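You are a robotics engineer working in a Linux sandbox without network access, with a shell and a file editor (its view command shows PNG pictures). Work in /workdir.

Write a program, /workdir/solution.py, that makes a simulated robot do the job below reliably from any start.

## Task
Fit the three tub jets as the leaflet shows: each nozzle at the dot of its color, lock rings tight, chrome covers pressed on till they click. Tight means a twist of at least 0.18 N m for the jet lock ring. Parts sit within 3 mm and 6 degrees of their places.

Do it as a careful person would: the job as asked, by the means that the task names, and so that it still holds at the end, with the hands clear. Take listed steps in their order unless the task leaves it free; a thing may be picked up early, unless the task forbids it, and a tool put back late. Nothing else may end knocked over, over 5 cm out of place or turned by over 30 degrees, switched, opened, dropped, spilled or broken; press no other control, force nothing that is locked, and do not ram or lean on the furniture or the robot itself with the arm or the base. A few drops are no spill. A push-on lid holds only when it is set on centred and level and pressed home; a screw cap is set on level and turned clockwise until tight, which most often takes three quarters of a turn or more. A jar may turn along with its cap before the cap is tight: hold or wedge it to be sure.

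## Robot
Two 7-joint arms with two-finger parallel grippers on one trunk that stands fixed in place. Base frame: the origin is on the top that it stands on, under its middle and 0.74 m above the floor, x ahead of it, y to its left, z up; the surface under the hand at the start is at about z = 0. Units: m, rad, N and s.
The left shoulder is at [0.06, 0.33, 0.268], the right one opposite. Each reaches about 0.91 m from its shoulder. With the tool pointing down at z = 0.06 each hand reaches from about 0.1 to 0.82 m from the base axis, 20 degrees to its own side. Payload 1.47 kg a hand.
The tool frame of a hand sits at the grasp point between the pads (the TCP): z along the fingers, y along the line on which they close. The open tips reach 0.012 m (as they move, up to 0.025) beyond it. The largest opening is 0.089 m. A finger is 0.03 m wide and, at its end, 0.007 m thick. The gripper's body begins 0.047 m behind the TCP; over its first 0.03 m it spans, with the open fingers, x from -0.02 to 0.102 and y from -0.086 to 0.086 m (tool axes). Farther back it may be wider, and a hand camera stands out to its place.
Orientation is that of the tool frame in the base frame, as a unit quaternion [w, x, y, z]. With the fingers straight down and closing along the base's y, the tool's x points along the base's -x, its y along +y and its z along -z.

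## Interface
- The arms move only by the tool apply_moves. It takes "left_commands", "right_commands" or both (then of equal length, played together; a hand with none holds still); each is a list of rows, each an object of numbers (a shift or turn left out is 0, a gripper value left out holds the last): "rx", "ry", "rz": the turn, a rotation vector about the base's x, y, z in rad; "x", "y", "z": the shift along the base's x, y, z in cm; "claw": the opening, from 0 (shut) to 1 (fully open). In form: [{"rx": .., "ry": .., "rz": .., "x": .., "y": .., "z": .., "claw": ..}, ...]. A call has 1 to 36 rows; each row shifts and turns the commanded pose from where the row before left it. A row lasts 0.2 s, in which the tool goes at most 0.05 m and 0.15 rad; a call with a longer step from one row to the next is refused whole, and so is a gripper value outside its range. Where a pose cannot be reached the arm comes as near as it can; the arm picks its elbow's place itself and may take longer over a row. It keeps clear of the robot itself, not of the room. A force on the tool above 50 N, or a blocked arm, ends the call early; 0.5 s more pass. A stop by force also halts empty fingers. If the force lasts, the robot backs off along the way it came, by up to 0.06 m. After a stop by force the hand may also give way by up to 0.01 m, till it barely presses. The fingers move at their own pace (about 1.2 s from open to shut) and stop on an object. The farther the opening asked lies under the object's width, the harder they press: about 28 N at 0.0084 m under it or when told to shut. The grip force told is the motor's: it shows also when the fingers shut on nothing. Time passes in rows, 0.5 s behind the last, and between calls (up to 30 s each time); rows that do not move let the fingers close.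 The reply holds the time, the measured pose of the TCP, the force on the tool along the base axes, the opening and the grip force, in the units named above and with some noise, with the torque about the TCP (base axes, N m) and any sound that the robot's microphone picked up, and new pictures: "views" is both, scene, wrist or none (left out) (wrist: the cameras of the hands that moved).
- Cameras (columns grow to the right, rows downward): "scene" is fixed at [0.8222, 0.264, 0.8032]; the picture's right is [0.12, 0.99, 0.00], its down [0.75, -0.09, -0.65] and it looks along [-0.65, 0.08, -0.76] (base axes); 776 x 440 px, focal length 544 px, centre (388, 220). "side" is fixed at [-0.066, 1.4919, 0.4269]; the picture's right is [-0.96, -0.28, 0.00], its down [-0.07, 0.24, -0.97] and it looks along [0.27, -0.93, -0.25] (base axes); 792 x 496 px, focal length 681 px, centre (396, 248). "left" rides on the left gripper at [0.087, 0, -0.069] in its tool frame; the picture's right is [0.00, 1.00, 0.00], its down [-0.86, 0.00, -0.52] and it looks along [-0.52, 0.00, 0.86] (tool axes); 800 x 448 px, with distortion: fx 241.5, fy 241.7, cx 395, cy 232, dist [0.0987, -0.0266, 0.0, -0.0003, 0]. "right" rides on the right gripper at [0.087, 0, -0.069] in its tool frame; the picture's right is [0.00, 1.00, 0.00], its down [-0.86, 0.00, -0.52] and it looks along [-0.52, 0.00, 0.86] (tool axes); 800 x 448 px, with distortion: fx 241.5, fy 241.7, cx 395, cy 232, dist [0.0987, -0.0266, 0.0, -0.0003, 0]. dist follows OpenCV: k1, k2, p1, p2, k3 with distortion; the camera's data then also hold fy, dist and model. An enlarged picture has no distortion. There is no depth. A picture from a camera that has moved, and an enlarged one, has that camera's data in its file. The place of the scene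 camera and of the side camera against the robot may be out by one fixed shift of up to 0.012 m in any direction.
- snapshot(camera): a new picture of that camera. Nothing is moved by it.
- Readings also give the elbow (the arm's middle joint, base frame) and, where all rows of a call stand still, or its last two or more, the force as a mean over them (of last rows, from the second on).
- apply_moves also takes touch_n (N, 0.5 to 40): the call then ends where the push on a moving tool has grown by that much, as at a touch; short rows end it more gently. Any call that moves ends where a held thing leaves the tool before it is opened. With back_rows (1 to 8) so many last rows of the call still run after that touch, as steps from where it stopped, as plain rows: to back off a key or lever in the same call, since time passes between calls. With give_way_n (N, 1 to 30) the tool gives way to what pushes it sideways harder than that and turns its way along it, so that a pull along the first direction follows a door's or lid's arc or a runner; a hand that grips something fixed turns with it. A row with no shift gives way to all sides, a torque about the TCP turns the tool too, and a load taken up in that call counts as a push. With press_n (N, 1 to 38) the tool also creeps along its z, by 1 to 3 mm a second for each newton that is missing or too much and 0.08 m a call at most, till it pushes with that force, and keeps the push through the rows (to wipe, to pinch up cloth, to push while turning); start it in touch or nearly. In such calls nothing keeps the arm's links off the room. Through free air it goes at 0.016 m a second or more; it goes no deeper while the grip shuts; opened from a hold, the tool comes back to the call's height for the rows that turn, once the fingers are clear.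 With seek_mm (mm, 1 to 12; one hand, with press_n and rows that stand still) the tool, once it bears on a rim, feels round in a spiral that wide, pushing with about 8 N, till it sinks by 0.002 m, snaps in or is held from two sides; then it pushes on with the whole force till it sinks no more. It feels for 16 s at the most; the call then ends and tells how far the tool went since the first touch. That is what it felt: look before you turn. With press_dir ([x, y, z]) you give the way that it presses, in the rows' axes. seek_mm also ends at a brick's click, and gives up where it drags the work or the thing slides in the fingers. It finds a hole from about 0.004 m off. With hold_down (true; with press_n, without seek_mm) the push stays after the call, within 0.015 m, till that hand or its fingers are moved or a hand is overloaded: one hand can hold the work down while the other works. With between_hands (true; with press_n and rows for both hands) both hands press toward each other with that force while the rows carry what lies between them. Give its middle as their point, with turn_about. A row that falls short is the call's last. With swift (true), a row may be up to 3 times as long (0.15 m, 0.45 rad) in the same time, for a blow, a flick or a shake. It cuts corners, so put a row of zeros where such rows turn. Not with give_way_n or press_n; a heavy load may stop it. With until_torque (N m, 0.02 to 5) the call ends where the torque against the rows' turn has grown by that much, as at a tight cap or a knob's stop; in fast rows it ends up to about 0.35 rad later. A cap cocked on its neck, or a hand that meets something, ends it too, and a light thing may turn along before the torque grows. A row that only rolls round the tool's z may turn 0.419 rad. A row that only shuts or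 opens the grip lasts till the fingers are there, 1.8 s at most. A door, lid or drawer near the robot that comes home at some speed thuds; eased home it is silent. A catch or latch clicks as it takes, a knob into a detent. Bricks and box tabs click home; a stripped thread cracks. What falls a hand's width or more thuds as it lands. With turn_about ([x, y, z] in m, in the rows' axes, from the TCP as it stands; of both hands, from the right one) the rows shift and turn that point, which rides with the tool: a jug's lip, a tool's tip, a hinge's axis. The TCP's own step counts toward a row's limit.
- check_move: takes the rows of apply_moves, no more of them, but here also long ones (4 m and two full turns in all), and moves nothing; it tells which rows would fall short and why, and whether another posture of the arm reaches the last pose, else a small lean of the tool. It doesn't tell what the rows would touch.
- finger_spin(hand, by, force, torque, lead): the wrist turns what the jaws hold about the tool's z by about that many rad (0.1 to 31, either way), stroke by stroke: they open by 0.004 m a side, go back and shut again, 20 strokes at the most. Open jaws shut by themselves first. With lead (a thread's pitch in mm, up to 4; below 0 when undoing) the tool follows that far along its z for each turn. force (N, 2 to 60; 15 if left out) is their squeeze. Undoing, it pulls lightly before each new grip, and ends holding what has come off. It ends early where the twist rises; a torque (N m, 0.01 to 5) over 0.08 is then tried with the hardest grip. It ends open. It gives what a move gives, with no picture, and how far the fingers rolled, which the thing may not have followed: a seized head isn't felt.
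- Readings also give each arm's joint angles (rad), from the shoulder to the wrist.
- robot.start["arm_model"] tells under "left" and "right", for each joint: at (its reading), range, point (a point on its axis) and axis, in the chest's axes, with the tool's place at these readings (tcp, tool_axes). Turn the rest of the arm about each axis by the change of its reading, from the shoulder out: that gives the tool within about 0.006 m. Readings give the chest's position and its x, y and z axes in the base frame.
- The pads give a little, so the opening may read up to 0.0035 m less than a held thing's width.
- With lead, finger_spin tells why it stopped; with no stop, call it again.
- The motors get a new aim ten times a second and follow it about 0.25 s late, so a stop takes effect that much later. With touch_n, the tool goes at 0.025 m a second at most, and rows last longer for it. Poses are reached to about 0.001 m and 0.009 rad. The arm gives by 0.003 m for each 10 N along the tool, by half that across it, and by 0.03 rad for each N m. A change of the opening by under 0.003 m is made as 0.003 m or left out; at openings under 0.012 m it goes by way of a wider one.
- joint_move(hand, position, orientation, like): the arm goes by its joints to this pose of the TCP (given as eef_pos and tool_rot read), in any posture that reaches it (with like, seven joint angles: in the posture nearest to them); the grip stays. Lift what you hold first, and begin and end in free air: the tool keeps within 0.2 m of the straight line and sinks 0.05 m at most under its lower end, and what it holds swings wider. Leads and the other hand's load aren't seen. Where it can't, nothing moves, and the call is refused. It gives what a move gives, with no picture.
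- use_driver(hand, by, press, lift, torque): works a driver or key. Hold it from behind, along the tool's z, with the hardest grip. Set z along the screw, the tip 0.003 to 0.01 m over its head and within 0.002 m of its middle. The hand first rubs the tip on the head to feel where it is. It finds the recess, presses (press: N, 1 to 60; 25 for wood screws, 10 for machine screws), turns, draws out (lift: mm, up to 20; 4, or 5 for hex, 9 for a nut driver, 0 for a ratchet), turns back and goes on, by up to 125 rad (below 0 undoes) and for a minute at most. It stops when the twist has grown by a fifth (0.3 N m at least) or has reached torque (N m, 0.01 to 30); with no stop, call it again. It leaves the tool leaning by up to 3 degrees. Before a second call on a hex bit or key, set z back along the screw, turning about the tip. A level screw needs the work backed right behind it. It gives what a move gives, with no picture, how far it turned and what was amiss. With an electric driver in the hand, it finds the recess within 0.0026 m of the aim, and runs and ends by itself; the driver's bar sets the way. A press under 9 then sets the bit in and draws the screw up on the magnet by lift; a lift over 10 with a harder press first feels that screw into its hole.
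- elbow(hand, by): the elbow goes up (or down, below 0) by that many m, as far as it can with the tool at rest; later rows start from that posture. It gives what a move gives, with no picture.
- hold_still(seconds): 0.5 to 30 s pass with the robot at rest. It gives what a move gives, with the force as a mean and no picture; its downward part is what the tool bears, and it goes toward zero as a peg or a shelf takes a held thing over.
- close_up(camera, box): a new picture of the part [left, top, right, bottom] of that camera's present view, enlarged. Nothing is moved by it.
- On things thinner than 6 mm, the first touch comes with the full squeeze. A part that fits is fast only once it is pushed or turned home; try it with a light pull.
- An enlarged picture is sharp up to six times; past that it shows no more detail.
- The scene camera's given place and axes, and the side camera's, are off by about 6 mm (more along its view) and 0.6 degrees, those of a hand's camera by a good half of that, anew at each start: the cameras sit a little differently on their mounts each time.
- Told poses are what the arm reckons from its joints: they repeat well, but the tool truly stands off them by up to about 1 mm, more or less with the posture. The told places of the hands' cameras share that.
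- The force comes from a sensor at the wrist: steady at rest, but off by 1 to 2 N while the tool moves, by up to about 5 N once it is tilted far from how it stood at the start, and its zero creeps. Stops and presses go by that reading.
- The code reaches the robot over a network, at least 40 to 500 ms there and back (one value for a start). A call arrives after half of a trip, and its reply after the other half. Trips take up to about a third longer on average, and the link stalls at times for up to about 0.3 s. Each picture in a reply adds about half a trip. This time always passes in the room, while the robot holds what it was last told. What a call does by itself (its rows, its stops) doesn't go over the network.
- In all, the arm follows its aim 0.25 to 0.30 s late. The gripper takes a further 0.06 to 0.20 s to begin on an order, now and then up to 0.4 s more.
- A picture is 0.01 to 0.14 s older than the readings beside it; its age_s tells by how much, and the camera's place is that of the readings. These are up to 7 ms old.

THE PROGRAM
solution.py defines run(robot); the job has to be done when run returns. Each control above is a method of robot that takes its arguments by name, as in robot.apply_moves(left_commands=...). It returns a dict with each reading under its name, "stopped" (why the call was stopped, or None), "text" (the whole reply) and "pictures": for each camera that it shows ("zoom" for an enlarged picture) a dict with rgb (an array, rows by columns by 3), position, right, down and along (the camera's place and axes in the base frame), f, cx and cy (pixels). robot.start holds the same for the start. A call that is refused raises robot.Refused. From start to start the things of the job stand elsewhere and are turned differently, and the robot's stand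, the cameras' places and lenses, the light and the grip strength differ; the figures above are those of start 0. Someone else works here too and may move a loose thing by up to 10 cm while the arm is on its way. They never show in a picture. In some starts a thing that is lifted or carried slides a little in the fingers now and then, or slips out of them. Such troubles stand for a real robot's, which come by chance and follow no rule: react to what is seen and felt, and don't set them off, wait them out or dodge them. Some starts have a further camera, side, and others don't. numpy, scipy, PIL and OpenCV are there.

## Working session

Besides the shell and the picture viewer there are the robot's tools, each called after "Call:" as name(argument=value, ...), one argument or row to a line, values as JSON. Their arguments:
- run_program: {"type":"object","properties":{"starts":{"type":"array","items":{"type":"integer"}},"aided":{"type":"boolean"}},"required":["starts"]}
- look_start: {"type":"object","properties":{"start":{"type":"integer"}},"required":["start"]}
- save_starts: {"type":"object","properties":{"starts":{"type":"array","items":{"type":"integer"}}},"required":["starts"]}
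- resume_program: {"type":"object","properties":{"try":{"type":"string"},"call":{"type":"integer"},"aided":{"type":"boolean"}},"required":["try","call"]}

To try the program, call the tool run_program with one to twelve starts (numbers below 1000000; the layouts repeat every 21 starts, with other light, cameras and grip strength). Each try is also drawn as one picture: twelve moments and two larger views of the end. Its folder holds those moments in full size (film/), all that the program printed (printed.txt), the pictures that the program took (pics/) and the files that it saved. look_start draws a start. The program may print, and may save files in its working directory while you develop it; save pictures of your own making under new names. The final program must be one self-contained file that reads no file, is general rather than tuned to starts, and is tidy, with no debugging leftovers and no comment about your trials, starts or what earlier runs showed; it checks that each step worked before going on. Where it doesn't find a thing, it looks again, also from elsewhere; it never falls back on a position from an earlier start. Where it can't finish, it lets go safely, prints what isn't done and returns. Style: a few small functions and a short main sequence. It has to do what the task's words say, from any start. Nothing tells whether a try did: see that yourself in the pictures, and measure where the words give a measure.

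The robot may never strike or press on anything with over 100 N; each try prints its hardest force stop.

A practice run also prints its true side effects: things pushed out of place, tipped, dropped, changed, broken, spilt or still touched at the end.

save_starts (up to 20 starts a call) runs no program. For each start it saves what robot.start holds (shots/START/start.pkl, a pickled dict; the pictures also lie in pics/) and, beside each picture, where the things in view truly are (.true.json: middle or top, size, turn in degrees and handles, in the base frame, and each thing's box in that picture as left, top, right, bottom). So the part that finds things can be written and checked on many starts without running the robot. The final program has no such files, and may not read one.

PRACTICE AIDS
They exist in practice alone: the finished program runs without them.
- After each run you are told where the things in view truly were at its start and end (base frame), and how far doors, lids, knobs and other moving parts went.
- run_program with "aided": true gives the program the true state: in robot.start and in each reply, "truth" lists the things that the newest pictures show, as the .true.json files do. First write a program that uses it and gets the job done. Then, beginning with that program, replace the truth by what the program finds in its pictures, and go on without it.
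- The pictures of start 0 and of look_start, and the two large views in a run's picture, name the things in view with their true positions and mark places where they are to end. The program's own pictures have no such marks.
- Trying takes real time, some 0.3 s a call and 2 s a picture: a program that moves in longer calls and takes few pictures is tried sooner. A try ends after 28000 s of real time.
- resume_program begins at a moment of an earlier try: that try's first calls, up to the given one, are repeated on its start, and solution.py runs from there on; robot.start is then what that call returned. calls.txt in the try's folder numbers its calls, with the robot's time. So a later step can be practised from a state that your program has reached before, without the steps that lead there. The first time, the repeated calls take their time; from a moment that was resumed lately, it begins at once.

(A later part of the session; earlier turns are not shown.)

```bash
cd /workdir && cat src/2_hand.py src/3_room.py
```

```text
# ---------------------------------------------------------------- moving

def tool_axes(heading, lean):
    """Fingers down with the camera toward the heading, then leant about the closing line."""
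    front = level(heading)
    return Rotation.from_matrix(np.column_stack([front, np.cross(front, UP), -UP])) * Rotation.from_rotvec([0, lean, 0])


def tip_reach(opening):
    """How far the fingertips reach beyond the TCP."""
    return np.sqrt(0.055 ** 2 - (opening / 2 - 0.009) ** 2) - 0.030


def row(shift, turn=(0, 0, 0)):
    return dict(zip(("x", "y", "z", "rx", "ry", "rz"), map(float, [*(100 * np.asarray(shift)), *turn])))


class Hand:
    """The left hand; place, heading and lean are the pose that it is commanded to."""

    def __init__(self, robot):
        self.robot, self.reading, self.mount = robot, robot.start, np.zeros(6)
        self.base = np.array(robot.start["arm_model"]["left"]["point"][0]) * [1, 1, 0]
        self.adopt_pose()
        self.lens = robot.start["pictures"]["left"]
        seen = View(self.lens, self.mount)
        self.eye = self.axes.inv().apply(seen.place - self.place)
        self.eye_axes = self.axes.inv() * Rotation.from_matrix(seen.axes)

    @property
    def tcp(self):
        return np.array(self.reading["left_eef_pos"])

    @property
    def opening(self):
        return self.reading["left_grip_width"]

    def adopt_pose(self):
        """Go on from the measured pose."""
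        self.place = self.tcp
        self.axes = Rotation.from_quat(np.roll(self.reading["left_tool_rot"], -1))
        _, closing, fingers = self.axes.as_matrix().T
        self.heading = bearing(closing) + np.pi / 2
        self.lean = np.arctan2(fingers @ level(self.heading), -fingers[2])

    def path(self, place, heading, lean, step, twist=0.14):
        """Rows that lead to a pose in an arc round the arm's base, the wrist turning the way it can."""
        def polar(place, heading, lean):
            around = bearing(place - self.base)
            return np.array([gap(place, self.base), around, place[2], wrap(heading - around), lean])

        start, end = polar(self.place, self.heading, self.lean), polar(place, heading, lean)
        wrist = self.reading["left_joint angles"][6]
        start[3] = wrist + wrap(start[3] - wrist)
        change = end - start
        length = np.linalg.norm(change[:3] * [1, max(start[0], end[0]), 1])
        count = int(max(length / step, np.hypot(change[1] + change[3], change[4]) / twist)) + 1
        rows, last, last_axes = [], self.place, self.axes
        for radius, around, height, wrist, tilt in np.linspace(start, end, count + 1)[1:]:
            spot, axes = self.base + radius * level(around) + height * UP, tool_axes(around + wrist, tilt)
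            rows.append(row(spot - last, (axes * last_axes.inv()).as_rotvec()))
            last, last_axes = spot, axes
        return rows

    def move(self, place, heading=None, lean=None, step=40 * MM, opening=None, **options):
        """Go to a pose; False if the hand was stopped or fell short."""
        place = np.array(place, float)
        heading, lean = self.heading if heading is None else heading, self.lean if lean is None else lean
        rows = self.path(place, heading, lean, step) + [row(np.zeros(3))]
        if opening is not None:
            rows[0]["claw"] = opening / WIDEST
        for part in np.array_split(rows, len(rows) // 37 + 1):
            self.reading = self.robot.apply_moves(left_commands=list(part), **options)
            if self.reading["stopped"]:
                break
        if self.reading["stopped"] or np.linalg.norm(self.tcp - place) > 3 * MM:
            self.adopt_pose()
            return False
        self.place = place + 0.3 * (self.tcp - place)
        self.heading, self.lean, self.axes = heading, lean, tool_axes(heading, lean)
        return True

    def rise(self, height=TRAVEL):
        """Go straight up to this height, if below it."""
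        return self.place[2] > height - MM or self.move(np.append(self.place[:2], height))

    def reaches(self, place, heading, lean):
        rows = self.path(place, heading, lean, step=60 * MM, twist=0.4)
        return "every row is in reach" in self.robot.check_move(left_commands=rows)["text"]

    def grip(self, opening):
        self.reading = self.robot.apply_moves(left_commands=[{"claw": opening / WIDEST}])

    def look(self, spot, half):
        """An enlarged picture that reaches half above and below the spot."""
        local = self.eye_axes.inv().apply(self.axes.inv().apply(spot - self.place) - self.eye)
        lens, size = self.lens, np.array(self.lens["rgb"].shape[1::-1])
        ray = local[:2] / local[2]
        ray *= np.polyval([*lens["dist"][1::-1], 1], ray @ ray)
        extent = min(lens["f"] * half / local[2] / size[1], 0.5) * size
        middle = np.clip(ray * lens["f"] + [lens["cx"], lens["cy"]], extent, size - extent)
        box = [int(edge) for edge in (*(middle - extent), *(middle + extent))]
        return View(self.robot.close_up(camera="left", box=box)["pictures"]["zoom"], self.mount)


# ---------------------------------------------------------------- what is where

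def hand_points(opening):
    """Points on the hand's surface in the tool frame: fingers, links, housing, camera and motor box."""
    tip, inner = tip_reach(opening), opening / 2
    finger = [(0, 0), (0, 0.007), (0.012, 0.012), (0.025, 0.012), (0.038, 0.012), (0.046, 0.021), (0.061, 0.034)]
    points = [(x, inner + out, tip - back) for back, out in finger for x in (-FINGER, 0, FINGER)]
    points += [(x, inner + 0.042, z) for x in (-0.02, 0.02) for z in (-0.05, -0.08)]
    points += [(x, y, z) for x, z in ((0.104, -0.047), (0.112, -0.08), (0.07, -0.06), (-0.066, -0.07), (-0.066, -0.11))
               for y in (0, 0.024)]
    return np.vstack([points, np.array(points) * [1, -1, 1]])


def rests(shape, fallen):
    """The ways a part can lie: its axis and the height of its foot above the surface."""
    if not fallen:
        return [(UP, BAR - BOARD if shape is GASKET else 0)]
    if shape is GASKET:
        return [(UP, 0)]
    return [(level(angle), shape.radius) for angle in np.arange(24) * np.pi / 12]


class Room:
    """The sockets by colour, each as the topmost thing that marks it, and the loose parts."""

    def __init__(self, hand):
        self.hand, self.jets, self.things, self.leaflet = hand, {}, [], None

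    def panel_frame(self):
        """The panel's middle, and the level directions across it (away from the arm) and along it."""
        feet = np.array([jet.foot for jet in self.jets.values()]) * [1, 1, 0]
        middle = feet.mean(0)
        along = np.linalg.svd(feet - middle)[2][0]
        across = np.cross(along, UP)
        return middle, np.array([across * np.sign(across @ (middle - self.hand.base)), along])

    def beyond_panel(self, points):
        middle, axes = self.panel_frame()
        return (abs((points - middle) @ axes.T) - PANEL_HALF).max(axis=-1)

    def before_leaflet(self, points):
        (middle, axes), (distance, half, lean) = self.leaflet, LEAFLET
        across, along = np.moveaxis((points - middle) @ axes.T, -1, 0)
        return np.maximum((distance - across) * np.cos(lean) + points[..., 2] * np.sin(lean), abs(along) - half)

    def clearance(self, place, heading, lean, opening, apart_from):
        """The least distance between the hand at this pose and all that stands around."""
        points = place + tool_axes(heading, lean).apply(hand_points(opening))
        posts = [(jet.foot, COVER.radius, JET_TOP) for jet in self.jets.values()]
        posts += [(thing.middle, thing.extent[0], thing.middle[2] + thing.extent[1])
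                  for thing in self.things if thing is not apart_from]
        distances = [np.maximum(gap(points.T, spot) - radius, points[:, 2] - top) for spot, radius, top in posts]
        distances += [np.maximum(self.beyond_panel(points), points[:, 2] - PANEL), self.before_leaflet(points)]
        return np.min(distances)

    def overview(self, spot, height=0.23):
        """A wide picture from above the spot."""
        hand = self.hand
        heading = bearing(spot - hand.base)
        hand.rise()
        hand.move(hand.base + max(gap(spot, hand.base) - 0.02, 0.18) * level(heading) + height * UP, heading, 0)
        return hand.look(spot * [1, 1, 0], height / 2)

    def tour(self, wide=False):
        """Overviews of the table in front of the arm; the wide tour looks from other places and farther out."""
        stops = [(0.21, 0), (0.21, 75), (0.45, 80), (0.45, 27), (0.45, -27), (0.23, -60)]
        if wide:
            stops = [(0.2, -40), (0.2, 40), (0.2, 110), (0.42, 110), (0.62, 95), (0.62, 55), (0.36, 55), (0.36, 0),
                     (0.4, -55), (0.62, -50)]
        for distance, angle in stops:
            yield self.overview(self.hand.base + distance * level(np.radians(angle)), 0.28)

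    def sockets_in(self, view):
        """The three sockets in a row, by the colour of the dot beside each; empty if they don't all show."""
        found = []
        for shape in {jet.shape for jet in self.jets.values()} or {COLLAR}:
            guesses = search(view, shape, UP, HOME[shape], view.place, 0.35)[:9]
            found += [fit(view, guess, FLAT * 2 * MM) for guess in guesses]
        for trio in permutations(sorted(found, key=lambda thing: -thing.certainty), 3):
            first, middle, last = (jet.foot for jet in trio)
            if abs(gap(first, last) - 2 * PITCH) < 12 * MM and gap(middle, (first + last) / 2) < 6 * MM:
                jets = {}
                for jet in trio:
                    dots = search(view, DOT, UP, PANEL, jet.foot, 0.055, MM)
                    for dot in [d for d in dots if d.certainty > 1 and 0.03 < gap(d.foot, jet.foot) < 0.058][:1]:
                        jets[colour_at(view, dot.foot[None])] = replace(jet, foot=np.append(jet.foot[:2], HOME[jet.shape]))
                if len(jets) == 3:
                    return jets
        return {}

    def find_panel(self):
        for wide in (False, True):
            for view in self.tour(wide):
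                if jets := self.sockets_in(view):
                    self.jets = jets
                    self.leaflet = self.leaflet or self.panel_frame()
                    return True
        return False

    def scan(self, view, fallen=()):
        """Note the loose parts that a picture shows; the shapes in fallen are also sought lying."""
        def clear_view(thing):
            through = view.on_plane(view.project(thing.middle), PANEL)
            rim = thing.middle + np.vstack([FLAT, -FLAT]) * thing.shape.radius
            return self.beyond_panel(through) > 0 and self.before_leaflet(thing.foot) > 0 and view.shows(rim).all()

        poses = [(shape, *rest) for shape in GRIP for rest in rests(shape, False)]
        poses += [(shape, *rest) for shape in fallen for rest in rests(shape, True)]
        guesses = [guess for shape, axis, lift in poses
                   for guess in search(view, shape, axis, BOARD + lift, view.place, 0.35, (2 if axis[2] else 3) * MM)[:8]]
        found = []
        for guess in sorted(guesses, key=lambda guess: -guess.certainty)[:60]:
            if guess.certainty > 0.7 and clear_view(guess) and all(gap(guess.middle, t.middle) > 0.026 for t in found):
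                thing = examine(view, guess, 2 * MM)
                found += [thing] if thing.certainty > 1 else []
        self.things = found + [old for old in self.things if all(gap(old.middle, new.middle) > 0.026 for new in found)]

    def known(self, shape, colour):
        alike = [thing for thing in self.things if thing.shape is shape and thing.colour in (None, colour)]
        return max(alike, key=lambda thing: (thing.upright, -gap(thing.foot, self.jets[colour].foot)), default=None)

    def find(self, shape, colour):
        """A loose part of this shape for this jet; where none is known, look round for one."""
        for wide in (False, True):
            if not self.known(shape, colour):
                for view in self.tour(wide):
                    self.scan(view, [shape])
                    if self.known(shape, colour):
                        break
        return self.known(shape, colour)


def examine(view, guess, slack):
    """Fit a loose part, and read a nozzle's colour or the bar that a gasket lies on."""
    shifts = [*FLAT * slack, unit(view.place - guess.middle) * 10 * MM]
    thing = fit(view, guess, shifts, [] if abs(guess.axis[2]) > 0.7 else UP * 0.15)
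    if thing.shape is NOZZLE:
        thing.colour = colour_at(view, thing.at(np.linspace(8, 42, 9)[:, None] * MM))
    if thing.shape is GASKET:
        thing.bar = bar_under(view, thing)
    return thing


def calibrate(hand, room):
    """Find how the camera sits on the hand, from one socket seen at several headings and heights."""
    socket = min(room.jets.values(), key=lambda jet: abs(gap(jet.foot, hand.base) - 0.22))
    out, rim = bearing(socket.foot - hand.base), 12 * MM
    sights = []
    for turn, ahead, height in ((0, 0.03, 0.22), (1.6, -0.04, 0.2), (1.6, 0, 0.125), (0, 0, 0.125), (-1.6, 0, 0.125),
                                (-1.6, -0.04, 0.2)):
        hand.move(socket.foot * [1, 1, 0] + ahead * level(out + turn) + height * UP, out + turn, 0)
        view = hand.look(socket.at(rim), 0.045)
        guess = search(view, COLLAR, UP, PANEL, socket.foot, 0.025)[0]
        seen = fit(view, guess, [*FLAT * 3 * MM, unit(view.place - guess.foot) * 12 * MM])
        if seen.certainty > 1:
            sights.append((view.picture, view.project(seen.at(rim))))

    def misfit(unknown):
        mount, place = unknown[:6], unknown[6:]
        misses = [View(picture, mount).on_plane(pixel, PANEL + rim)[:2] - place for picture, pixel in sights]
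        return np.append(np.ravel(misses) / (0.2 * MM), mount / (5 * MM))

    best = least_squares(misfit, [*np.zeros(6), *socket.foot[:2]], x_scale=MM, loss="soft_l1")
    hand.mount = best.x[:6]
    return len(sights) >= 5 and abs(best.fun[:-6]).max() < 4
```

```bash
cd /workdir && cat src/4_pick.py src/5_fit.py dev/log.py dev/build.sh dev/env.py dev/data.py dev/vis.py dev/mont.py
```

```text
# ---------------------------------------------------------------- picking

def grip_place(thing, heading, lean):
    """Where the TCP belongs so that the fingers hold the part as deep as they can."""
    grip = GRIP[thing.shape]
    if thing.upright:
        tips = thing.at(grip.edge + FINGER * abs(np.sin(lean)))
    else:
        tips = thing.at(grip.edge - MM + FINGER * np.cos(lean))
        tips = tips + UP * (2.5 * MM + FINGER * abs(np.sin(lean)) - thing.shape.radius)
    return tips - tool_axes(heading, lean).apply(UP) * tip_reach(grip.width)


def best_grip(hand, room, thing, choices, needed=-np.inf):
    """Of these headings and leans, the roomiest and plainest that the arm can reach the thing with."""
    rated = []
    for heading, lean in choices:
        place = grip_place(thing, heading, lean)
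        wrist = abs(wrap(heading - bearing(place - hand.base)))
        room_left = room.clearance(place, heading, lean, GRIP[thing.shape].open, thing)
        if wrist < 2.5 and room_left > needed:
            rated.append((wrist + 12 * abs(lean) - min(room_left, 12 * MM) / MM, heading, lean))
    return next(((heading, lean) for _, heading, lean in sorted(rated)
                 if hand.reaches(grip_place(thing, heading, lean), heading, lean)), None)


def upright_choices(thing):
    headings = np.arange(36) * np.pi / 18
    if thing.bar is not None and thing.foot[2] > BAR - 3 * MM:
        headings = [thing.bar + half + turn for half in (0, np.pi) for turn in (0, -0.3, 0.3)]
    return [(heading, lean) for heading in headings for lean in (0, -0.3, 0.3)]


def take(hand, room, thing, heading, lean):
    """Look closely, go down and close on the thing; its place then, or None if it is gone or was missed."""
    grip = GRIP[thing.shape]
    above = thing.middle[2] + thing.extent[1] + 0.055
    place = grip_place(thing, heading, lean)
    hand.move(np.append(place[:2], TRAVEL), heading, lean, opening=grip.open)
    hand.move(np.append(place[:2], above))
    seen = examine(hand.look(thing.middle, 0.045), thing, 8 * MM)
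    room.things.remove(thing)
    if seen.certainty < 1 or seen.colour != thing.colour:
        return None
    heading += wrap(bearing(seen.axis) - bearing(thing.axis)) * (not seen.upright)
    place = grip_place(seen, heading, lean)
    hand.move(np.append(place[:2], above - 0.02), heading)
    hand.move(place, step=5 * MM, touch_n=5)
    if hand.tcp[2] < place[2] + 2 * MM:
        hand.grip(grip.shut)
        if abs(hand.opening - grip.width) < 4 * MM:
            return seen
        hand.grip(grip.open)
    return None


def put_down(hand, thing, heading, lean):
    """Set the held part down as this thing, and let go."""
    place = grip_place(thing, heading, lean)
    if hand.rise() and hand.move(np.append(place[:2], TRAVEL), heading, lean) and hand.move(place + 0.02 * UP):
        hand.move(place - 3 * MM * UP, step=3 * MM, touch_n=3)
    hand.grip(GRIP[thing.shape].open)


def pick(hand, room, shape, colour):
    """Find a part and lift it upright; returns it as it stood, or None."""
    for _ in range(8):
        thing = room.find(shape, colour)
        if thing is None:
            return None
        hand.rise()
        if not thing.upright:
            stand_up(hand, room, thing)
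        elif choice := best_grip(hand, room, thing, upright_choices(thing)):
            taken = take(hand, room, thing, *choice)
            if taken and hand.rise():
                return taken
        else:
            return None
        room.scan(room.overview(thing.middle), [shape])
    return None


def stand_up(hand, room, thing):
    pass


# ---------------------------------------------------------------- fitting

def over(hand, jet, height, back=0.0, lean=0.0, opening=None):
    """Bring the TCP over a socket, or so far short of it; the hand stands aslant to spare the elbow."""
    heading = bearing(jet.foot - hand.base) + 1.0
    spot = jet.foot * [1, 1, 0] - back * level(heading)
    if gap(spot, hand.place) > 0.045 and not (hand.rise() and hand.move(spot + TRAVEL * UP, heading, lean)):
        return False
    return hand.move(spot + height * UP, heading, lean, opening=opening)


def sight(view, jet):
    """Bring a socket's place up to date from a close picture; False if it isn't there."""
    seen = fit(view, jet, FLAT * 4 * MM)
    if seen.score < 0.15:
        return False
    jet.foot = seen.foot
    return True


def in_hand(hand, view, shape):
    """From the TCP to the foot of the held part, or None if it doesn't show."""
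    across, closing, _ = hand.axes.as_matrix().T
    held = Thing(shape, np.zeros(3), UP)
    held.foot = hand.tcp - grip_place(held, hand.heading, hand.lean)
    seen = fit(view, held, [across * 7 * MM, closing * 1.5 * MM, UP * 8 * MM], closing * 0.1)
    return seen.foot - hand.tcp if seen.score > 0.22 else None


def lower(hand, jet, offset, start, end, force):
    """Lower the held part on the socket's axis till it touches; the height that its foot got to."""
    spot = jet.foot * [1, 1, 0] - offset
    if hand.move(spot + max(start * UP[2], hand.place[2] + offset[2]) * UP) and hand.move(spot + start * UP, step=0.02):
        hand.move(spot + end * UP, step=3 * MM, touch_n=force)
    return hand.tcp[2] + offset[2]


def set_on(hand, jet, shape):
    """Set a rigid part that is held into or onto the socket."""
    rest = {NOZZLE: HOME[NOZZLE], RING: HOME[RING] + 6 * MM, COVER: HOME[COVER] + 4 * MM}[shape]
    tall = grip_place(Thing(shape, np.zeros(3), UP), 0, hand.lean)[2]
    for _ in range(4):
        if not over(hand, jet, JET_TOP + 0.02 + tall, back=0.035, lean=hand.lean):
            return False
        view = hand.look(jet.at(0.035) - 0.008 * level(hand.heading), 0.07)
        offset = in_hand(hand, view, shape)
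        if offset is None or not sight(view, jet):
            return False
        mouth = PANEL + COLLAR.height if shape is NOZZLE else JET_TOP - shape.height + 5 * MM
        if lower(hand, jet, offset, max(mouth, PANEL + 0.02) + 8 * MM, rest - 3 * MM, 3) < rest + 8 * MM:
            return True
        hand.rise(JET_TOP + 0.02 + tall)
    return False


def slip_on(hand, jet, shape):
    """Thread the held gasket over the nozzle's stem, centre it there and push it onto the collar."""
    tall = grip_place(Thing(GASKET, np.zeros(3), UP), 0, hand.lean)[2]
    if not (over(hand, jet, JET_TOP + 0.02 + tall, back=0.035, lean=hand.lean)
            and sight(hand.look(jet.at(0.013), 0.04), jet) and over(hand, jet, JET_TOP + 0.02 + tall, lean=hand.lean)):
        return False
    hand.move(hand.place - 0.03 * UP, step=5 * MM, touch_n=5)
    hand.grip(GRIP[GASKET].shut)
    offset = in_hand(hand, hand.look(hand.place - tall * UP, 0.04), GASKET)
    if offset is not None:
        lower(hand, jet, offset, PANEL + COLLAR.height + 3 * MM, PANEL + 3 * MM, 8)
    return offset is not None


def part_on(hand, jet, shape, height):
    """The part of this shape that sits on the socket with its foot at about this height, or None."""
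    over(hand, jet, JET_TOP + 0.04, back=0.01)
    view = hand.look(jet.foot * [1, 1, 0] + (height + shape.height / 2) * UP, 0.045)
    seen = fit(view, Thing(shape, np.append(jet.foot[:2], height), UP), [*FLAT * 3 * MM, UP * 6 * MM], FLAT * 0.08)
    return seen if seen.score > 0.2 else None


def press(hand, jet, opening, height, force):
    """Press with the fingertips on both sides of the stem, down to this height; the height they got to."""
    reach = tip_reach(opening)
    over(hand, jet, JET_TOP + 0.04, opening=opening)
    hand.grip(opening)
    over(hand, jet, height + reach + 0.016)
    hand.move(jet.foot * [1, 1, 0] + (height + reach - 0.02) * UP, step=2 * MM, touch_n=force)
    return hand.tcp[2] - reach


def seat_nozzle(hand, jet):
    seen = part_on(hand, jet, NOZZLE, HOME[NOZZLE])
    return seen is not None


def seat_gasket(hand, jet):
    top = PANEL + GASKET.height
    return any(abs(press(hand, jet, 0.038, top, force) - top) < 1.5 * MM for force in (15, 25))


def screw_ring(hand, jet):
    seen = part_on(hand, jet, RING, HOME[RING] + 6 * MM)
    if seen is None:
        return False
    over(hand, jet, grip_place(seen, 0, 0)[2])
    for _ in range(3):
        hand.reading = hand.robot.finger_spin(hand="left", by=28, force=20, torque=0.25, lead=2)
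        hand.adopt_pose()
        if "torque" in (hand.reading["stopped"] or ""):
            break
    hand.rise(JET_TOP + 0.04)
    seen = part_on(hand, jet, RING, HOME[RING])
    jet.shape, jet.foot = RING, np.append(jet.foot[:2], HOME[RING])
    return seen is not None


def click_cover(hand, jet):
    top = HOME[COVER] + COVER.height
    done = any(press(hand, jet, 0.023, top, force) < top + 1.5 * MM for force in (30, 40))
    hand.rise(JET_TOP + 0.04)
    part_on(hand, jet, COVER, HOME[COVER])
    return done


def mount(hand, room, colour, shape, place, fasten):
    """Fetch one part, put it on its socket and fasten it."""
    for _ in range(4):
        taken = pick(hand, room, shape, colour)
        if taken is None:
            return False
        jet = room.jets[colour]
        placed = place(hand, jet, shape)
        hand.grip(GRIP[shape].open)
        hand.rise(JET_TOP + 0.04)
        if placed and fasten(hand, jet):
            return True
    return False


def run(robot):
    parked = np.array([0.3, -0.3, 0.36]) - robot.start["right_eef_pos"]
    robot.apply_moves(right_commands=[row(parked / 12)] * 12)
    hand = Hand(robot)
    room = Room(hand)
    if not (room.find_panel() and calibrate(hand, room) and room.find_panel()):
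        print("no panel")
        return
    for view in room.tour():
        room.scan(view, [NOZZLE])
    for shape, place, fasten in ((NOZZLE, set_on, seat_nozzle), (GASKET, slip_on, seat_gasket),
                                 (RING, set_on, screw_ring), (COVER, set_on, click_cover)):
        for colour in room.jets:
            if not mount(hand, room, colour, shape, place, fasten):
                print("not done:", colour, shape.name)
                return
    hand.rise(0.25)


# ======== development logging
import time as _time, pickle as _pickle
np.set_printoptions(precision=4, suppress=True, linewidth=200)
_L=[]; _P=[]; _S={'clock':0,'truth':None,'n':0,'pic':0,'depth':0}
def _log(s): _L.append(f"{_S['n']:3d} [{_S['clock']:6.1f}] {'  '*_S['depth']}{s}"); open('log.txt','w').write('\n'.join(_L)+'\n')
def _fmt(x):
    if isinstance(x,Thing): return f"<{x.shape.name} {x.colour or ''} {np.round(x.foot*1000,1)} ax={np.round(x.axis,2)} s={x.score:.2f}{'' if x.bar is None else ' bar=%.2f'%x.bar}>"
    if isinstance(x,Shape): return x.name
    if isinstance(x,np.ndarray): return str(np.round(x*1000,1))
    if isinstance(x,float): return f'{x:.4f}'
    if isinstance(x,(tuple,list)): return '('+', '.join(map(_fmt,x))+')' if len(x)<8 else '..'
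    if isinstance(x,dict): return '{'+', '.join(f'{k}:{_fmt(v)}' for k,v in x.items())+'}'
    if isinstance(x,(Hand,Room,View)) or callable(x): return ''
    return str(x)
class _Robot:
    def __init__(s,r): s._r=r; s.start=r.start; s.Refused=r.Refused
    def __getattr__(s,name):
        f=getattr(s._r,name)
        def call(**kw):
            r=f(**kw); _S['n']+=1; _S['clock']=r.get('clock',_S['clock'])
            if r.get('truth'): _S['truth']=r['truth']
            ex={a:b for a,b in r.items() if not a.startswith(('left','right','chest','stopped')) and a not in('text','pictures','truth','clock','arm_model')}
            if name=='close_up': _log(f"picture {_S['n']}")
            elif name=='check_move': pass
            elif r['stopped'] or ex or name!='apply_moves' or 'touch_n' in kw or len(kw.get('left_commands',[]))==1:
                _log(f"{name} {kw.get('touch_n','')} p={np.array(r['left_eef_pos'])*1000} w={r['left_grip_width']} ff={r['left_finger_force']} F={r['left_force']} Tz={r['left_ft_torque'][2]} {(r['stopped'] or '')[:110]} {ex or ''}")
            return r
        return call
def _wrap(f,name,quiet=False,nest=True):
    def g(*a,**k):
        args=' '.join(filter(None,map(_fmt,a)))
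        if nest: _log(f'{name} {args}'); _S['depth']+=1
        try: r=f(*a,**k)
        finally:
            if nest: _S['depth']-=1
        if not (quiet and r): _log(f"{name} -> {_fmt(r)}" if nest else f"{name} {args if quiet else ''} -> {_fmt(r)}")
        return r
    return g
def _fit(f):
    def g(view,guess,*a):
        r=f(view,guess,*a)
        if not _S.get('scan'):
            t=[q for q in (_S['truth'] or []) if r.shape.name in q['name'] and np.linalg.norm(q['centre']-r.middle)<0.02]
            _log(f"fit {_fmt(r)} moved {_fmt(r.foot-guess.foot)}"+(f" err {_fmt(r.middle-t[0]['centre'])} tilt {t[0]['tilt']}" if t else ''))
        return r
    return g
def _quiet(f,name):
    def g(self,*a,**k):
        _S['scan']=1; t=_time.process_time(); old=list(self.things); r=f(self,*a,**k); _S['scan']=0
        _log(f"{name} {_time.process_time()-t:.1f}s "+(_fmt(r) if r is not None else ' '.join(_fmt(x) for x in self.things if x not in old))); return r
    return g
fit=_fit(fit); Room.scan=_quiet(Room.scan,'scan'); Room.sockets_in=_quiet(Room.sockets_in,'sockets'); Hand.move=_wrap(Hand.move,'MOVE',True,False)
for _n in 'best_grip in_hand lower'.split(): globals()[_n]=_wrap(globals()[_n],_n,False,False)
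for _n in 'calibrate take put_down stand_up set_on slip_on seat_nozzle seat_gasket screw_ring click_cover press mount'.split():
    if _n in globals(): globals()[_n]=_wrap(globals()[_n],_n)
_cal=calibrate
def calibrate(hand,room):
    r=_cal(hand,room); _log(f'camera mount {hand.mount.tolist()}'); return r
_run=run
def run(robot):
    _run(_Robot(robot)); _log(f'end cpu {_time.process_time():.0f}')
#!/bin/bash
# no argument: the plain program; with an argument: the library parts plus that dev file
cd /workdir
if [ -z "$1" ]; then cat src/*.py > solution.py; else cat src/*.py dev/$1 > solution.py; fi
import sys,glob,time,pickle; sys.path.insert(0,'/workdir/dev')
from data import *
for f in sorted(glob.glob('/workdir/src/[0-4]*.py')): exec(compile(open(f).read(),f,'exec'),globals())
np.set_printoptions(precision=4, suppress=True, linewidth=160)
def draw(view,things,im=None):
    im=view.rgb.copy() if im is None else im
    for t in things:
        p,_=outline(t.shape,t.axis,view.place-t.foot,0.002)
        for u in view.project(p+t.foot): cv2.circle(im,(int(u[0]*8),int(u[1]*8)),6,(255,0,0),-1,cv2.LINE_AA,3)
    return im
def calib0(D):
    sh=[h for h in D['shots'] if h['tag']=='calib']
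    P=[t for h in D['shots'] for t in h['truth'] if 'panel' in t['name']][-1]['centre']; m=np.zeros(6); S=np.array(P[:2])
    for it in range(2):
        obs=[]
        for i,h in enumerate(sh):
            v=View(h['pic'],m)
            for dy in ((-0.1,0,0.1) if i==0 else (0,)):
                t=fit(v,Thing(COLLAR,np.r_[S+[0,dy],0.057],UP),np.vstack([np.eye(3)[:2],unit(v.place-np.r_[S+[0,dy],0.069])])*(0.010 if it==0 else 0.002))
                obs.append((h['pic'],v.project(t.at(0.012)),dy,t.score))
        def res(p):
            return np.concatenate([(View(c,p[:6]).on_plane(uv,0.069)[:2]-p[6:8]-[p[8]*dy,dy])/0.0002 for c,uv,dy,_ in obs]+[p[:3]/0.003,p[3:6]/0.005])
        r=least_squares(res,np.r_[m,S,0],x_scale=1e-3); m=r.x[:6]; S=r.x[6:8]
    return m,S,np.sqrt((r.fun[:-6]**2).mean())*0.2,np.round([o[3] for o in obs],2)
import pickle,cv2,glob,numpy as np
STARTS=[1,3,5,7,10,12,14,16,19,20]
def data(s,run='016'):
    D=pickle.load(open(glob.glob(f'/workdir/runs/{run}_start{s}/**/data.pkl',recursive=True)[0],'rb'))
    for h in D['shots']: h['pic']['rgb']=cv2.imdecode(h['pic']['rgb'],1)
    return D
def sheet(ims,cols,W,out):
    H=int(W*0.56); ims=[cv2.resize(i[:,:,::-1],(W,H),interpolation=cv2.INTER_AREA) for i in ims]
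    while len(ims)%cols: ims.append(np.zeros_like(ims[0]))
    cv2.imwrite(out,np.vstack([np.hstack(ims[i:i+cols]) for i in range(0,len(ims),cols)]))
import numpy as np, cv2, json
from scipy.optimize import least_squares
from scipy.spatial.transform import Rotation as Rot
np.set_printoptions(precision=4, suppress=True, linewidth=160)
def load(f):
    d=json.load(open(f[:-4]+'.json')); d={k:(np.array(v) if isinstance(v,list) else v) for k,v in d.items()}
    d['rgb']=cv2.imread(f)[:,:,::-1].copy(); return d
def axes(c):
    A=np.column_stack([c['right'],c['down'],c['along']]); u,_,vt=np.linalg.svd(A); return u@vt
def proj(c,P):
    v=(np.asarray(P)-c['position'])@axes(c); u=v[...,:2]/v[...,2:]
    if 'dist' in c:
        k1,k2,p1,p2,k3=c['dist']; r2=(u**2).sum(-1,keepdims=True); x,y=u[...,:1],u[...,1:]
        u=u*(1+k1*r2+k2*r2**2)+np.concatenate([2*p1*x*y+p2*(r2+2*x*x),p1*(r2+2*y*y)+2*p2*x*y],-1)
    return u*[c['f'],c.get('fy',c['f'])]+[c['cx'],c['cy']]
def ray(c,uv):
    uv=np.asarray(uv,float); u=(uv-[c['cx'],c['cy']])/[c['f'],c.get('fy',c['f'])]
    if 'dist' in c: u=cv2.undistortPoints(u.reshape(-1,1,2),np.eye(3),c['dist']).reshape(u.shape)
    return np.concatenate([u,np.ones_like(u[...,:1])],-1)@axes(c).T
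def onz(c,uv,z):
    d=ray(c,uv); return c['position']+d*((z-c['position'][2])/d[...,2:])
def ortho(c,ctr,z,half,res):
    g=np.arange(-half,half+res/2,res); X,Y=np.meshgrid(ctr[0]+g,ctr[1]+g,indexing='ij')
    uv=proj(c,np.stack([X,Y,np.full_like(X,z)],-1)).astype(np.float32)
    return cv2.remap(c['rgb'],uv[...,0],uv[...,1],cv2.INTER_LINEAR)
def edgepts(c,ctr,r,z,span,pol=0,n=120,ang=None):
    a=np.linspace(0,2*np.pi,n,endpoint=False) if ang is None else ang; s=np.linspace(-span,span,81)
    P=np.stack([ctr[0]+(r+s)*np.cos(a)[:,None],ctr[1]+(r+s)*np.sin(a)[:,None],np.full((len(a),81),z)],-1)
    uv=proj(c,P).astype(np.float32); g=cv2.GaussianBlur(c['rgb'].astype(np.float32).mean(2),(0,0),0.8)
    pr=cv2.remap(g,uv[...,0],uv[...,1],cv2.INTER_CUBIC); d=np.gradient(cv2.GaussianBlur(pr,(0,0),sigmaX=1.5,sigmaY=0.01),axis=1)
    d=d*pol if pol else abs(d); i=d.argmax(1)
    return uv[np.arange(len(a)),i],d.max(1)
def fitcircle(c,ctr,r,z,span,pol=0,ang=None,free=True):
    ctr=np.array(ctr[:2],float)
    for sp in (span,span/2,span/4):
        uv,w=edgepts(c,ctr,r,z,sp,pol,ang=ang); P=onz(c,uv,z)[:,:2]
        s=least_squares(lambda p:np.linalg.norm(P-p[:2],axis=1)-(p[2] if free else r),[*ctr,r],loss='cauchy',f_scale=0.0002)
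        ctr=s.x[:2]; r=s.x[2] if free else r
    return ctr,r,np.median(abs(s.fun)),uv
import sys,cv2,numpy as np,glob,os
# usage: mont.py out cols width files...
out,cols,W=sys.argv[1],int(sys.argv[2]),int(sys.argv[3])
ims=[]
for f in sys.argv[4:]:
    im=cv2.imread(f); H=int(W*0.57); s=min(W/im.shape[1],H/im.shape[0])
    im=cv2.resize(im,None,fx=s,fy=s,interpolation=cv2.INTER_AREA); c=np.zeros((H,W,3),np.uint8); c[:im.shape[0],:im.shape[1]]=im[:H,:W]
    cv2.putText(c,os.path.basename(f)[:-4],(5,18),0,0.55,(0,0,255),2); ims.append(c)
while len(ims)%cols: ims.append(np.zeros_like(ims[0]))
cv2.imwrite(out,np.vstack([np.hstack(ims[i:i+cols]) for i in range(0,len(ims),cols)]))
```

```bash
cd /workdir && ls runs | tail -8; cat runs/018_start0/log.txt | cut -c1-330 | head -120
```

```text
016_start20
016_start3
016_start5
016_start7
017_start6
018_start0
018_start1
018_start6
  3 [   8.8] picture 3
  3 [   8.8] sockets 0.4s {grey:<collar  [257.2 251.3  57. ] ax=[0. 0. 1.] s=0.56>, yellow:<collar  [256.9 352.1  57. ] ax=[0. 0. 1.] s=0.57>, blue:<collar  [256.5 452.7  57. ] ax=[0. 0. 1.] s=0.54>}
  3 [   8.8] calibrate 
  5 [  11.3]   picture 5
  5 [  11.3]   fit <collar  [257.4 250.2  58.4] ax=[0. 0. 1.] s=0.54> moved [ 0.2 -1.1  1.4]
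  7 [  15.2]   picture 7
  7 [  15.2]   fit <collar  [253.1 253.4  56.6] ax=[0. 0. 1.] s=0.47> moved [-0.1  0.1 -0.4]
  9 [  17.2]   picture 9
  9 [  17.2]   fit <collar  [253.3 253.5  58.7] ax=[0. 0. 1.] s=0.59> moved [0.1 0.2 1.7]
 11 [  21.1]   picture 11
 11 [  21.1]   fit <collar  [257.3 250.2  58.7] ax=[0. 0. 1.] s=0.58> moved [ 0.1 -1.2  1.7]
 13 [  24.9]   picture 13
 13 [  24.9]   fit <collar  [254.  246.1  58.6] ax=[0. 0. 1.] s=0.59> moved [ 0.8 -1.2  1.6]
 15 [  27.0]   picture 15
 15 [  27.0]   fit <collar  [254.4 246.   58.3] ax=[0. 0. 1.] s=0.60> moved [ 1.2 -1.3  1.3]
 15 [  27.0] calibrate -> True
 15 [  27.0] camera mount [0.0016787694187977353, 0.001985988560055899, 0.003653182514653892, -6.658431042652273e-05, -2.4287572728241107e-05, 0.002839856750019592]
 17 [  31.4] picture 17
 17 [  31.4] sockets 0.3s {grey:<collar  [253.9 250.1  57. ] ax=[0. 0. 1.] s=0.56>, yellow:<collar  [253.9 350.   57. ] ax=[0. 0. 1.] s=0.58>, blue:<collar  [253.7 449.8  57. ] ax=[0. 0. 1.] s=0.52>}
 19 [  33.3] picture 19
 19 [  33.3] scan 1.4s <gasket  [214.2 134.5  13.2] ax=[0. 0. 1.] s=0.56 bar=0.00>
 21 [  38.2] picture 21
 21 [  38.2] scan 1.6s <nozzle grey [161.4 568.7  10.2] ax=[0. 0. 1.] s=0.49> <nozzle grey [256.9 575.8   8.9] ax=[0. 0. 1.] s=0.44>
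 23 [  42.6] picture 23
 23 [  42.6] scan 1.4s <nozzle blue [220.9 668.3   5. ] ax=[0. 0. 1.] s=0.47>
 25 [  48.1] picture 25
 25 [  48.1] scan 1.6s <lock ring  [410.2 407.9   8.6] ax=[0. 0. 1.] s=0.77> <lock ring  [428.2 499.7   9. ] ax=[0. 0. 1.] s=0.80> <lock ring  [430.  598.1   8.9] ax=[0. 0. 1.] s=0.80>
 27 [  54.0] picture 27
 27 [  54.0] scan 1.6s <cover  [409.1 159.8   7.3] ax=[0. 0. 1.] s=0.49> <cover  [409.4  40.    7.5] ax=[0. 0. 1.] s=0.45>
 29 [  58.7] picture 29
 29 [  58.7] scan 1.4s <gasket  [304.2 134.5  13.6] ax=[0. 0. 1.] s=0.62 bar=0.01> <gasket  [214.  134.2  13.9] ax=[0. 0. 1.] s=0.60 bar=0.00>
 29 [  58.7] mount grey nozzle
 30 [  58.7]   best_grip  -> (0.8727, 0)
 30 [  58.7]   take <nozzle grey [256.9 575.8   8.9] ax=[0. 0. 1.] s=0.44> 0.8727 0
 33 [  66.4]     picture 33
 33 [  66.4]     fit <nozzle grey [257.3 575.3   7.8] ax=[0. 0. 1.] s=0.64> moved [ 0.3 -0.4 -1.1] err [0.3 0.3 0.6] tilt 0
 35 [  70.5]     apply_moves 5 p=[257.6 574.7  65.6] w=0.0359 ff=0.0 F=[0.2, 0.1, -0.1] Tz=0.02  
 36 [  72.0]     apply_moves  p=[257.6 574.7  65.7] w=0.0178 ff=27.7 F=[0.3, 0.0, 0.3] Tz=0.01  
 36 [  72.0]   take -> <nozzle grey [257.3 575.3   7.8] ax=[0. 0. 1.] s=0.64>
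 37 [  73.8]   set_on <collar  [253.9 250.1  57. ] ax=[0. 0. 1.] s=0.56> nozzle
 40 [  78.4]     picture 40
 40 [  78.4]     fit <nozzle  [224.8 229.5 111.7] ax=[-0.01 -0.01  1.  ] s=0.32> moved [-1.  -0.8 -3.4] err [-0.5 -0.7 -2.5] tilt 0
 40 [  78.4]     in_hand  -> [ -1.   -0.8 -61.4]
 40 [  78.4]     fit <collar  [254.  249.8  57. ] ax=[0. 0. 1.] s=0.50> moved [ 0.  -0.3  0. ]
 43 [  84.0]     apply_moves 3 p=[254.2 250.4 126.1] w=0.0178 ff=28.2 F=[-0.6, -0.1, 0.5] Tz=0.0 stopped in row 9 (left hand): the force on the tool changed by as much as was asked; the commanded pose now li 
 43 [  84.0]     MOVE [255.  250.5  97.4] -> False
 43 [  84.0]     lower  -> 0.0647
 46 [  86.5]     picture 46
 46 [  86.5]     fit <nozzle  [225.1 229.  111.6] ax=[-0.01 -0.01  1.  ] s=0.32> moved [-1.  -0.8 -3.8] err [-1.2 -1.3 -3.5] tilt 0
 46 [  86.5]     in_hand  -> [ -1.1  -0.8 -61.9]
 46 [  86.5]     fit <collar  [254.  249.7  57. ] ax=[0. 0. 1.] s=0.53> moved [ 0.  -0.1  0. ]
 49 [  92.0]     apply_moves 3 p=[255.1 250.5 127. ] w=0.0178 ff=28.3 F=[-0.5, -0.2, 0.4] Tz=0.0 stopped in row 8 (left hand): the force on the tool changed by as much as was asked; the commanded pose now li 
 49 [  92.0]     MOVE [255.1 250.5  97.9] -> False
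 49 [  92.0]     lower  -> 0.0651
 52 [  94.5]     picture 52
 52 [  94.5]     fit <nozzle  [224.3 228.9 111.2] ax=[-0.01 -0.01  1.  ] s=0.32> moved [-1.2 -0.7 -3.8] err [-1.  -1.4 -3. ] tilt 0
 52 [  94.5]     in_hand  -> [ -1.3  -0.7 -61.8]
 52 [  94.5]     fit <collar  [254.  249.6  57. ] ax=[0. 0. 1.] s=0.51> moved [ 0.  -0.1  0. ]
 55 [ 100.1]     apply_moves 3 p=[255.  250.  126.5] w=0.0178 ff=27.7 F=[-0.3, -0.2, 0.5] Tz=0.01 stopped in row 9 (left hand): the force on the tool changed by as much as was asked; the commanded pose now li 
 55 [ 100.1]     MOVE [255.3 250.3  97.8] -> False
 55 [ 100.1]     lower  -> 0.0647
 58 [ 102.7]     picture 58
 58 [ 102.7]     fit <nozzle  [225.  228.8 111.6] ax=[-0.01 -0.01  1.  ] s=0.30> moved [-0.7 -1.  -3.2] err [-1.3 -1.5 -2.6] tilt 0
 58 [ 102.7]     in_hand  -> [ -0.8  -1.  -61.2]
 58 [ 102.7]     fit <collar  [253.7 249.5  57. ] ax=[0. 0. 1.] s=0.51> moved [-0.3 -0.1  0. ]
 61 [ 108.2]     apply_moves 3 p=[255.2 250.4 126.9] w=0.0178 ff=27.5 F=[-0.4, 0.0, 0.4] Tz=0.0 stopped in row 9 (left hand): the force on the tool changed by as much as was asked; the commanded pose now li 
 61 [ 108.2]     MOVE [254.5 250.6  97.2] -> False
 61 [ 108.2]     lower  -> 0.0657
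 62 [ 109.6]   set_on -> False
 63 [ 111.4]   apply_moves  p=[254.8 250.6 173.4] w=0.0363 ff=0.1 F=[0.0, 0.2, -0.1] Tz=0.0  
 65 [ 112.5]   best_grip  -> (1.2217, 0)
 65 [ 112.5]   take <nozzle grey [161.4 568.7  10.2] ax=[0. 0. 1.] s=0.49> 1.2217 0
 68 [ 117.4]     picture 68
 68 [ 117.4]     fit <nozzle grey [161.3 568.2   7.4] ax=[0. 0. 1.] s=0.64> moved [-0.1 -0.5 -2.8] err [0.3 0.2 0.2] tilt 0
 68 [ 117.4]   take -> None
 71 [ 120.7]   picture 71
 71 [ 120.7]   scan 1.2s <nozzle yellow [161.7 568.4   8.8] ax=[0. 0. 1.] s=0.51>
 73 [ 125.1]   picture 73
 73 [ 125.1]   scan 1.5s <gasket  [214.5 134.4  13.3] ax=[0. 0. 1.] s=0.55 bar=0.00>
 75 [ 130.0]   picture 75
 75 [ 130.0]   scan 1.6s <nozzle grey [161.5 568.4  10. ] ax=[0. 0. 1.] s=0.50>
 76 [ 130.0]   best_grip  -> (1.2217, 0)
 76 [ 130.0]   take <nozzle grey [161.5 568.4  10. ] ax=[0. 0. 1.] s=0.50> 1.2217 0
 79 [ 135.2]     picture 79
 79 [ 135.2]     fit <nozzle grey [161.6 568.1   7.5] ax=[0. 0. 1.] s=0.65> moved [ 0.1 -0.3 -2.5] err [0.6 0.1 0.4] tilt 0
 79 [ 135.2]   take -> None
 82 [ 138.4]   picture 82
 82 [ 138.4]   scan 1.1s <nozzle yellow [161.8 568.6   8.9] ax=[0. 0. 1.] s=0.50>
 84 [ 142.8]   picture 84
 84 [ 142.8]   scan 1.5s <gasket  [214.4 134.9  14.1] ax=[0. 0. 1.] s=0.56 bar=0.00> <nozzle yellow [160.3 569.7   4.1] ax=[0. 0. 1.] s=0.37>
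 86 [ 147.6]   picture 86
 86 [ 147.6]   scan 1.6s <nozzle grey [161.5 568.5  11. ] ax=[0. 0. 1.] s=0.48>
 87 [ 147.6]   best_grip  -> (1.2217, 0)
 87 [ 147.6]   take <nozzle grey [161.5 568.5  11. ] ax=[0. 0. 1.] s=0.48> 1.2217 0
 90 [ 152.9]     picture 90
 90 [ 152.9]     fit <nozzle grey [161.5 568.2   7.4] ax=[0. 0. 1.] s=0.64> moved [-0.1 -0.2 -3.6] err [0.5 0.2 0.2] tilt 0
 90 [ 152.9]   take -> None
 93 [ 156.1]   picture 93
 93 [ 156.1]   scan 1.3s <nozzle yellow [162.  568.4   9.4] ax=[0. 0. 1.] s=0.51>
 95 [ 160.5]   picture 95
 95 [ 160.5]   scan 1.7s <gasket  [214.4 134.5  13.7] ax=[0. 0. 1.] s=0.55 bar=0.00>
 97 [ 165.6]   picture 97
 97 [ 165.6]   scan 1.7s <nozzle grey [161.5 568.5  11.5] ax=[0. 0. 1.] s=0.49>
 98 [ 165.6]   best_grip  -> (1.2217, 0)
 98 [ 165.6]   take <nozzle grey [161.5 568.5  11.5] ax=[0. 0. 1.] s=0.49> 1.2217 0
101 [ 170.9]     picture 101
101 [ 170.9]     fit <nozzle grey [161.6 568.2   7.5] ax=[0. 0. 1.] s=0.63> moved [ 0.1 -0.3 -4. ] err [0.6 0.2 0.4] tilt 0
101 [ 170.9]   take -> None
104 [ 174.1]   picture 104
104 [ 174.1]   scan 1.6s <nozzle yellow [161.6 568.3   8.2] ax=[0. 0. 1.] s=0.50>
106 [ 178.9]   picture 106
106 [ 178.9]   scan 1.7s <gasket  [214.4 134.2  13.2] ax=[0. 0. 1.] s=0.57 bar=-0.00> <nozzle yellow [160.8 569.2   4.3] ax=[0. 0. 1.] s=0.38>
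108 [ 184.0]   picture 108
108 [ 184.0]   scan 1.8s <nozzle grey [161.8 568.4  10.7] ax=[0. 0. 1.] s=0.48>
109 [ 184.0]   best_grip  -> (1.2217, 0)
109 [ 184.0]   take <nozzle grey [161.8 568.4  10.7] ax=[0. 0. 1.] s=0.48> 1.2217 0
112 [ 189.4]     picture 112
112 [ 189.4]     fit <nozzle grey [161.6 568.    7.4] ax=[0. 0. 1.] s=0.64> moved [-0.2 -0.3 -3.3] err [0.6 0.  0.3] tilt 0
112 [ 189.4]   take -> None
115 [ 192.7]   picture 115
```

```bash
cd /workdir && ls runs/018_start0/pics runs/018_start1/pics; cat runs/018_start1/log.txt | cut -c1-300 | head -60
```

```text
runs/018_start0/pics:
000_left.json
000_left.png
000_right.json
000_right.png
000_scene.json
000_scene.png
000_side.json
000_side.png
004_zoom.json
004_zoom.png
006_zoom.json
006_zoom.png
009_zoom.json
009_zoom.png
011_zoom.json
011_zoom.png
014_zoom.json
014_zoom.png
016_zoom.json
016_zoom.png
019_zoom.json
019_zoom.png
021_zoom.json
021_zoom.png
024_zoom.json
024_zoom.png
026_zoom.json
026_zoom.png
029_zoom.json
029_zoom.png
032_zoom.json
032_zoom.png
035_zoom.json
035_zoom.png
037_zoom.json
037_zoom.png
043_zoom.json
043_zoom.png
052_zoom.json
052_zoom.png
059_zoom.json
059_zoom.png
067_zoom.json
067_zoom.png
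074_zoom.json
074_zoom.png
087_zoom.json
087_zoom.png
090_zoom.json
090_zoom.png
093_zoom.json
093_zoom.png
095_zoom.json
095_zoom.png
100_zoom.json
100_zoom.png
103_zoom.json
103_zoom.png
106_zoom.json
106_zoom.png
108_zoom.json
108_zoom.png
113_zoom.json
113_zoom.png
116_zoom.json
116_zoom.png
119_zoom.json
119_zoom.png
121_zoom.json
121_zoom.png
126_zoom.json
126_zoom.png
129_zoom.json
129_zoom.png
132_zoom.json
132_zoom.png
134_zoom.json
134_zoom.png
139_zoom.json
139_zoom.png
142_zoom.json
142_zoom.png
144_zoom.json
144_zoom.png
147_zoom.json
147_zoom.png
151_zoom.json
151_zoom.png
154_zoom.json
154_zoom.png
157_zoom.json
157_zoom.png
159_zoom.json
159_zoom.png
163_zoom.json
163_zoom.png
167_zoom.json
167_zoom.png
169_zoom.json
169_zoom.png
171_zoom.json
171_zoom.png
176_zoom.json
176_zoom.png
179_zoom.json
179_zoom.png

runs/018_start1/pics:
000_left.json
000_left.png
000_right.json
000_right.png
000_scene.json
000_scene.png
000_side.json
000_side.png
004_zoom.json
004_zoom.png
006_zoom.json
006_zoom.png
009_zoom.json
009_zoom.png
011_zoom.json
011_zoom.png
014_zoom.json
014_zoom.png
016_zoom.json
016_zoom.png
019_zoom.json
019_zoom.png
  3 [   9.0] picture 3
  3 [   9.0] sockets 0.4s {grey:<collar  [254.5 248.3  57. ] ax=[0. 0. 1.] s=0.36>, yellow:<collar  [254.4 350.3  57. ] ax=[0. 0. 1.] s=0.39>, blue:<collar  [254.5 450.9  57. ] ax=[0. 0. 1.] s=0.29>}
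  3 [   9.0] calibrate 
  5 [  11.8]   picture 5
  5 [  11.8]   fit <collar  [256.2 451.   61.2] ax=[0. 0. 1.] s=0.39> moved [1.6 0.1 4.2]
  7 [  15.7]   picture 7
  7 [  15.7]   fit <collar  [251.4 451.9  50.3] ax=[0. 0. 1.] s=0.29> moved [ 0.8 -1.  -6.7]
  9 [  17.8]   picture 9
  9 [  17.8]   fit <collar  [251.8 450.7  55. ] ax=[0. 0. 1.] s=0.35> moved [ 1.3 -2.2 -2. ]
 11 [  21.7]   picture 11
 11 [  21.7]   fit <collar  [251.2 449.3  53.9] ax=[0. 0. 1.] s=0.23> moved [-3.4 -1.6 -3.1]
 13 [  25.6]   picture 13
 13 [  25.6]   fit <collar  [254.6 445.5  60.7] ax=[0. 0. 1.] s=0.35> moved [ 2.1 -1.5  3.7]
 15 [  27.8]   picture 15
 15 [  27.8]   fit <collar  [250.4 448.7  43.3] ax=[0. 0. 1.] s=0.23> moved [ -2.1   1.8 -13.7]
 15 [  27.8] calibrate -> False
 15 [  27.8] camera mount [0.00054172646749879, 0.002317982722877073, 0.0049029750060902025, 0.002212919659428575, -0.007133555651082878, -0.004507759226956996]
 15 [  27.8] end cpu 1
```

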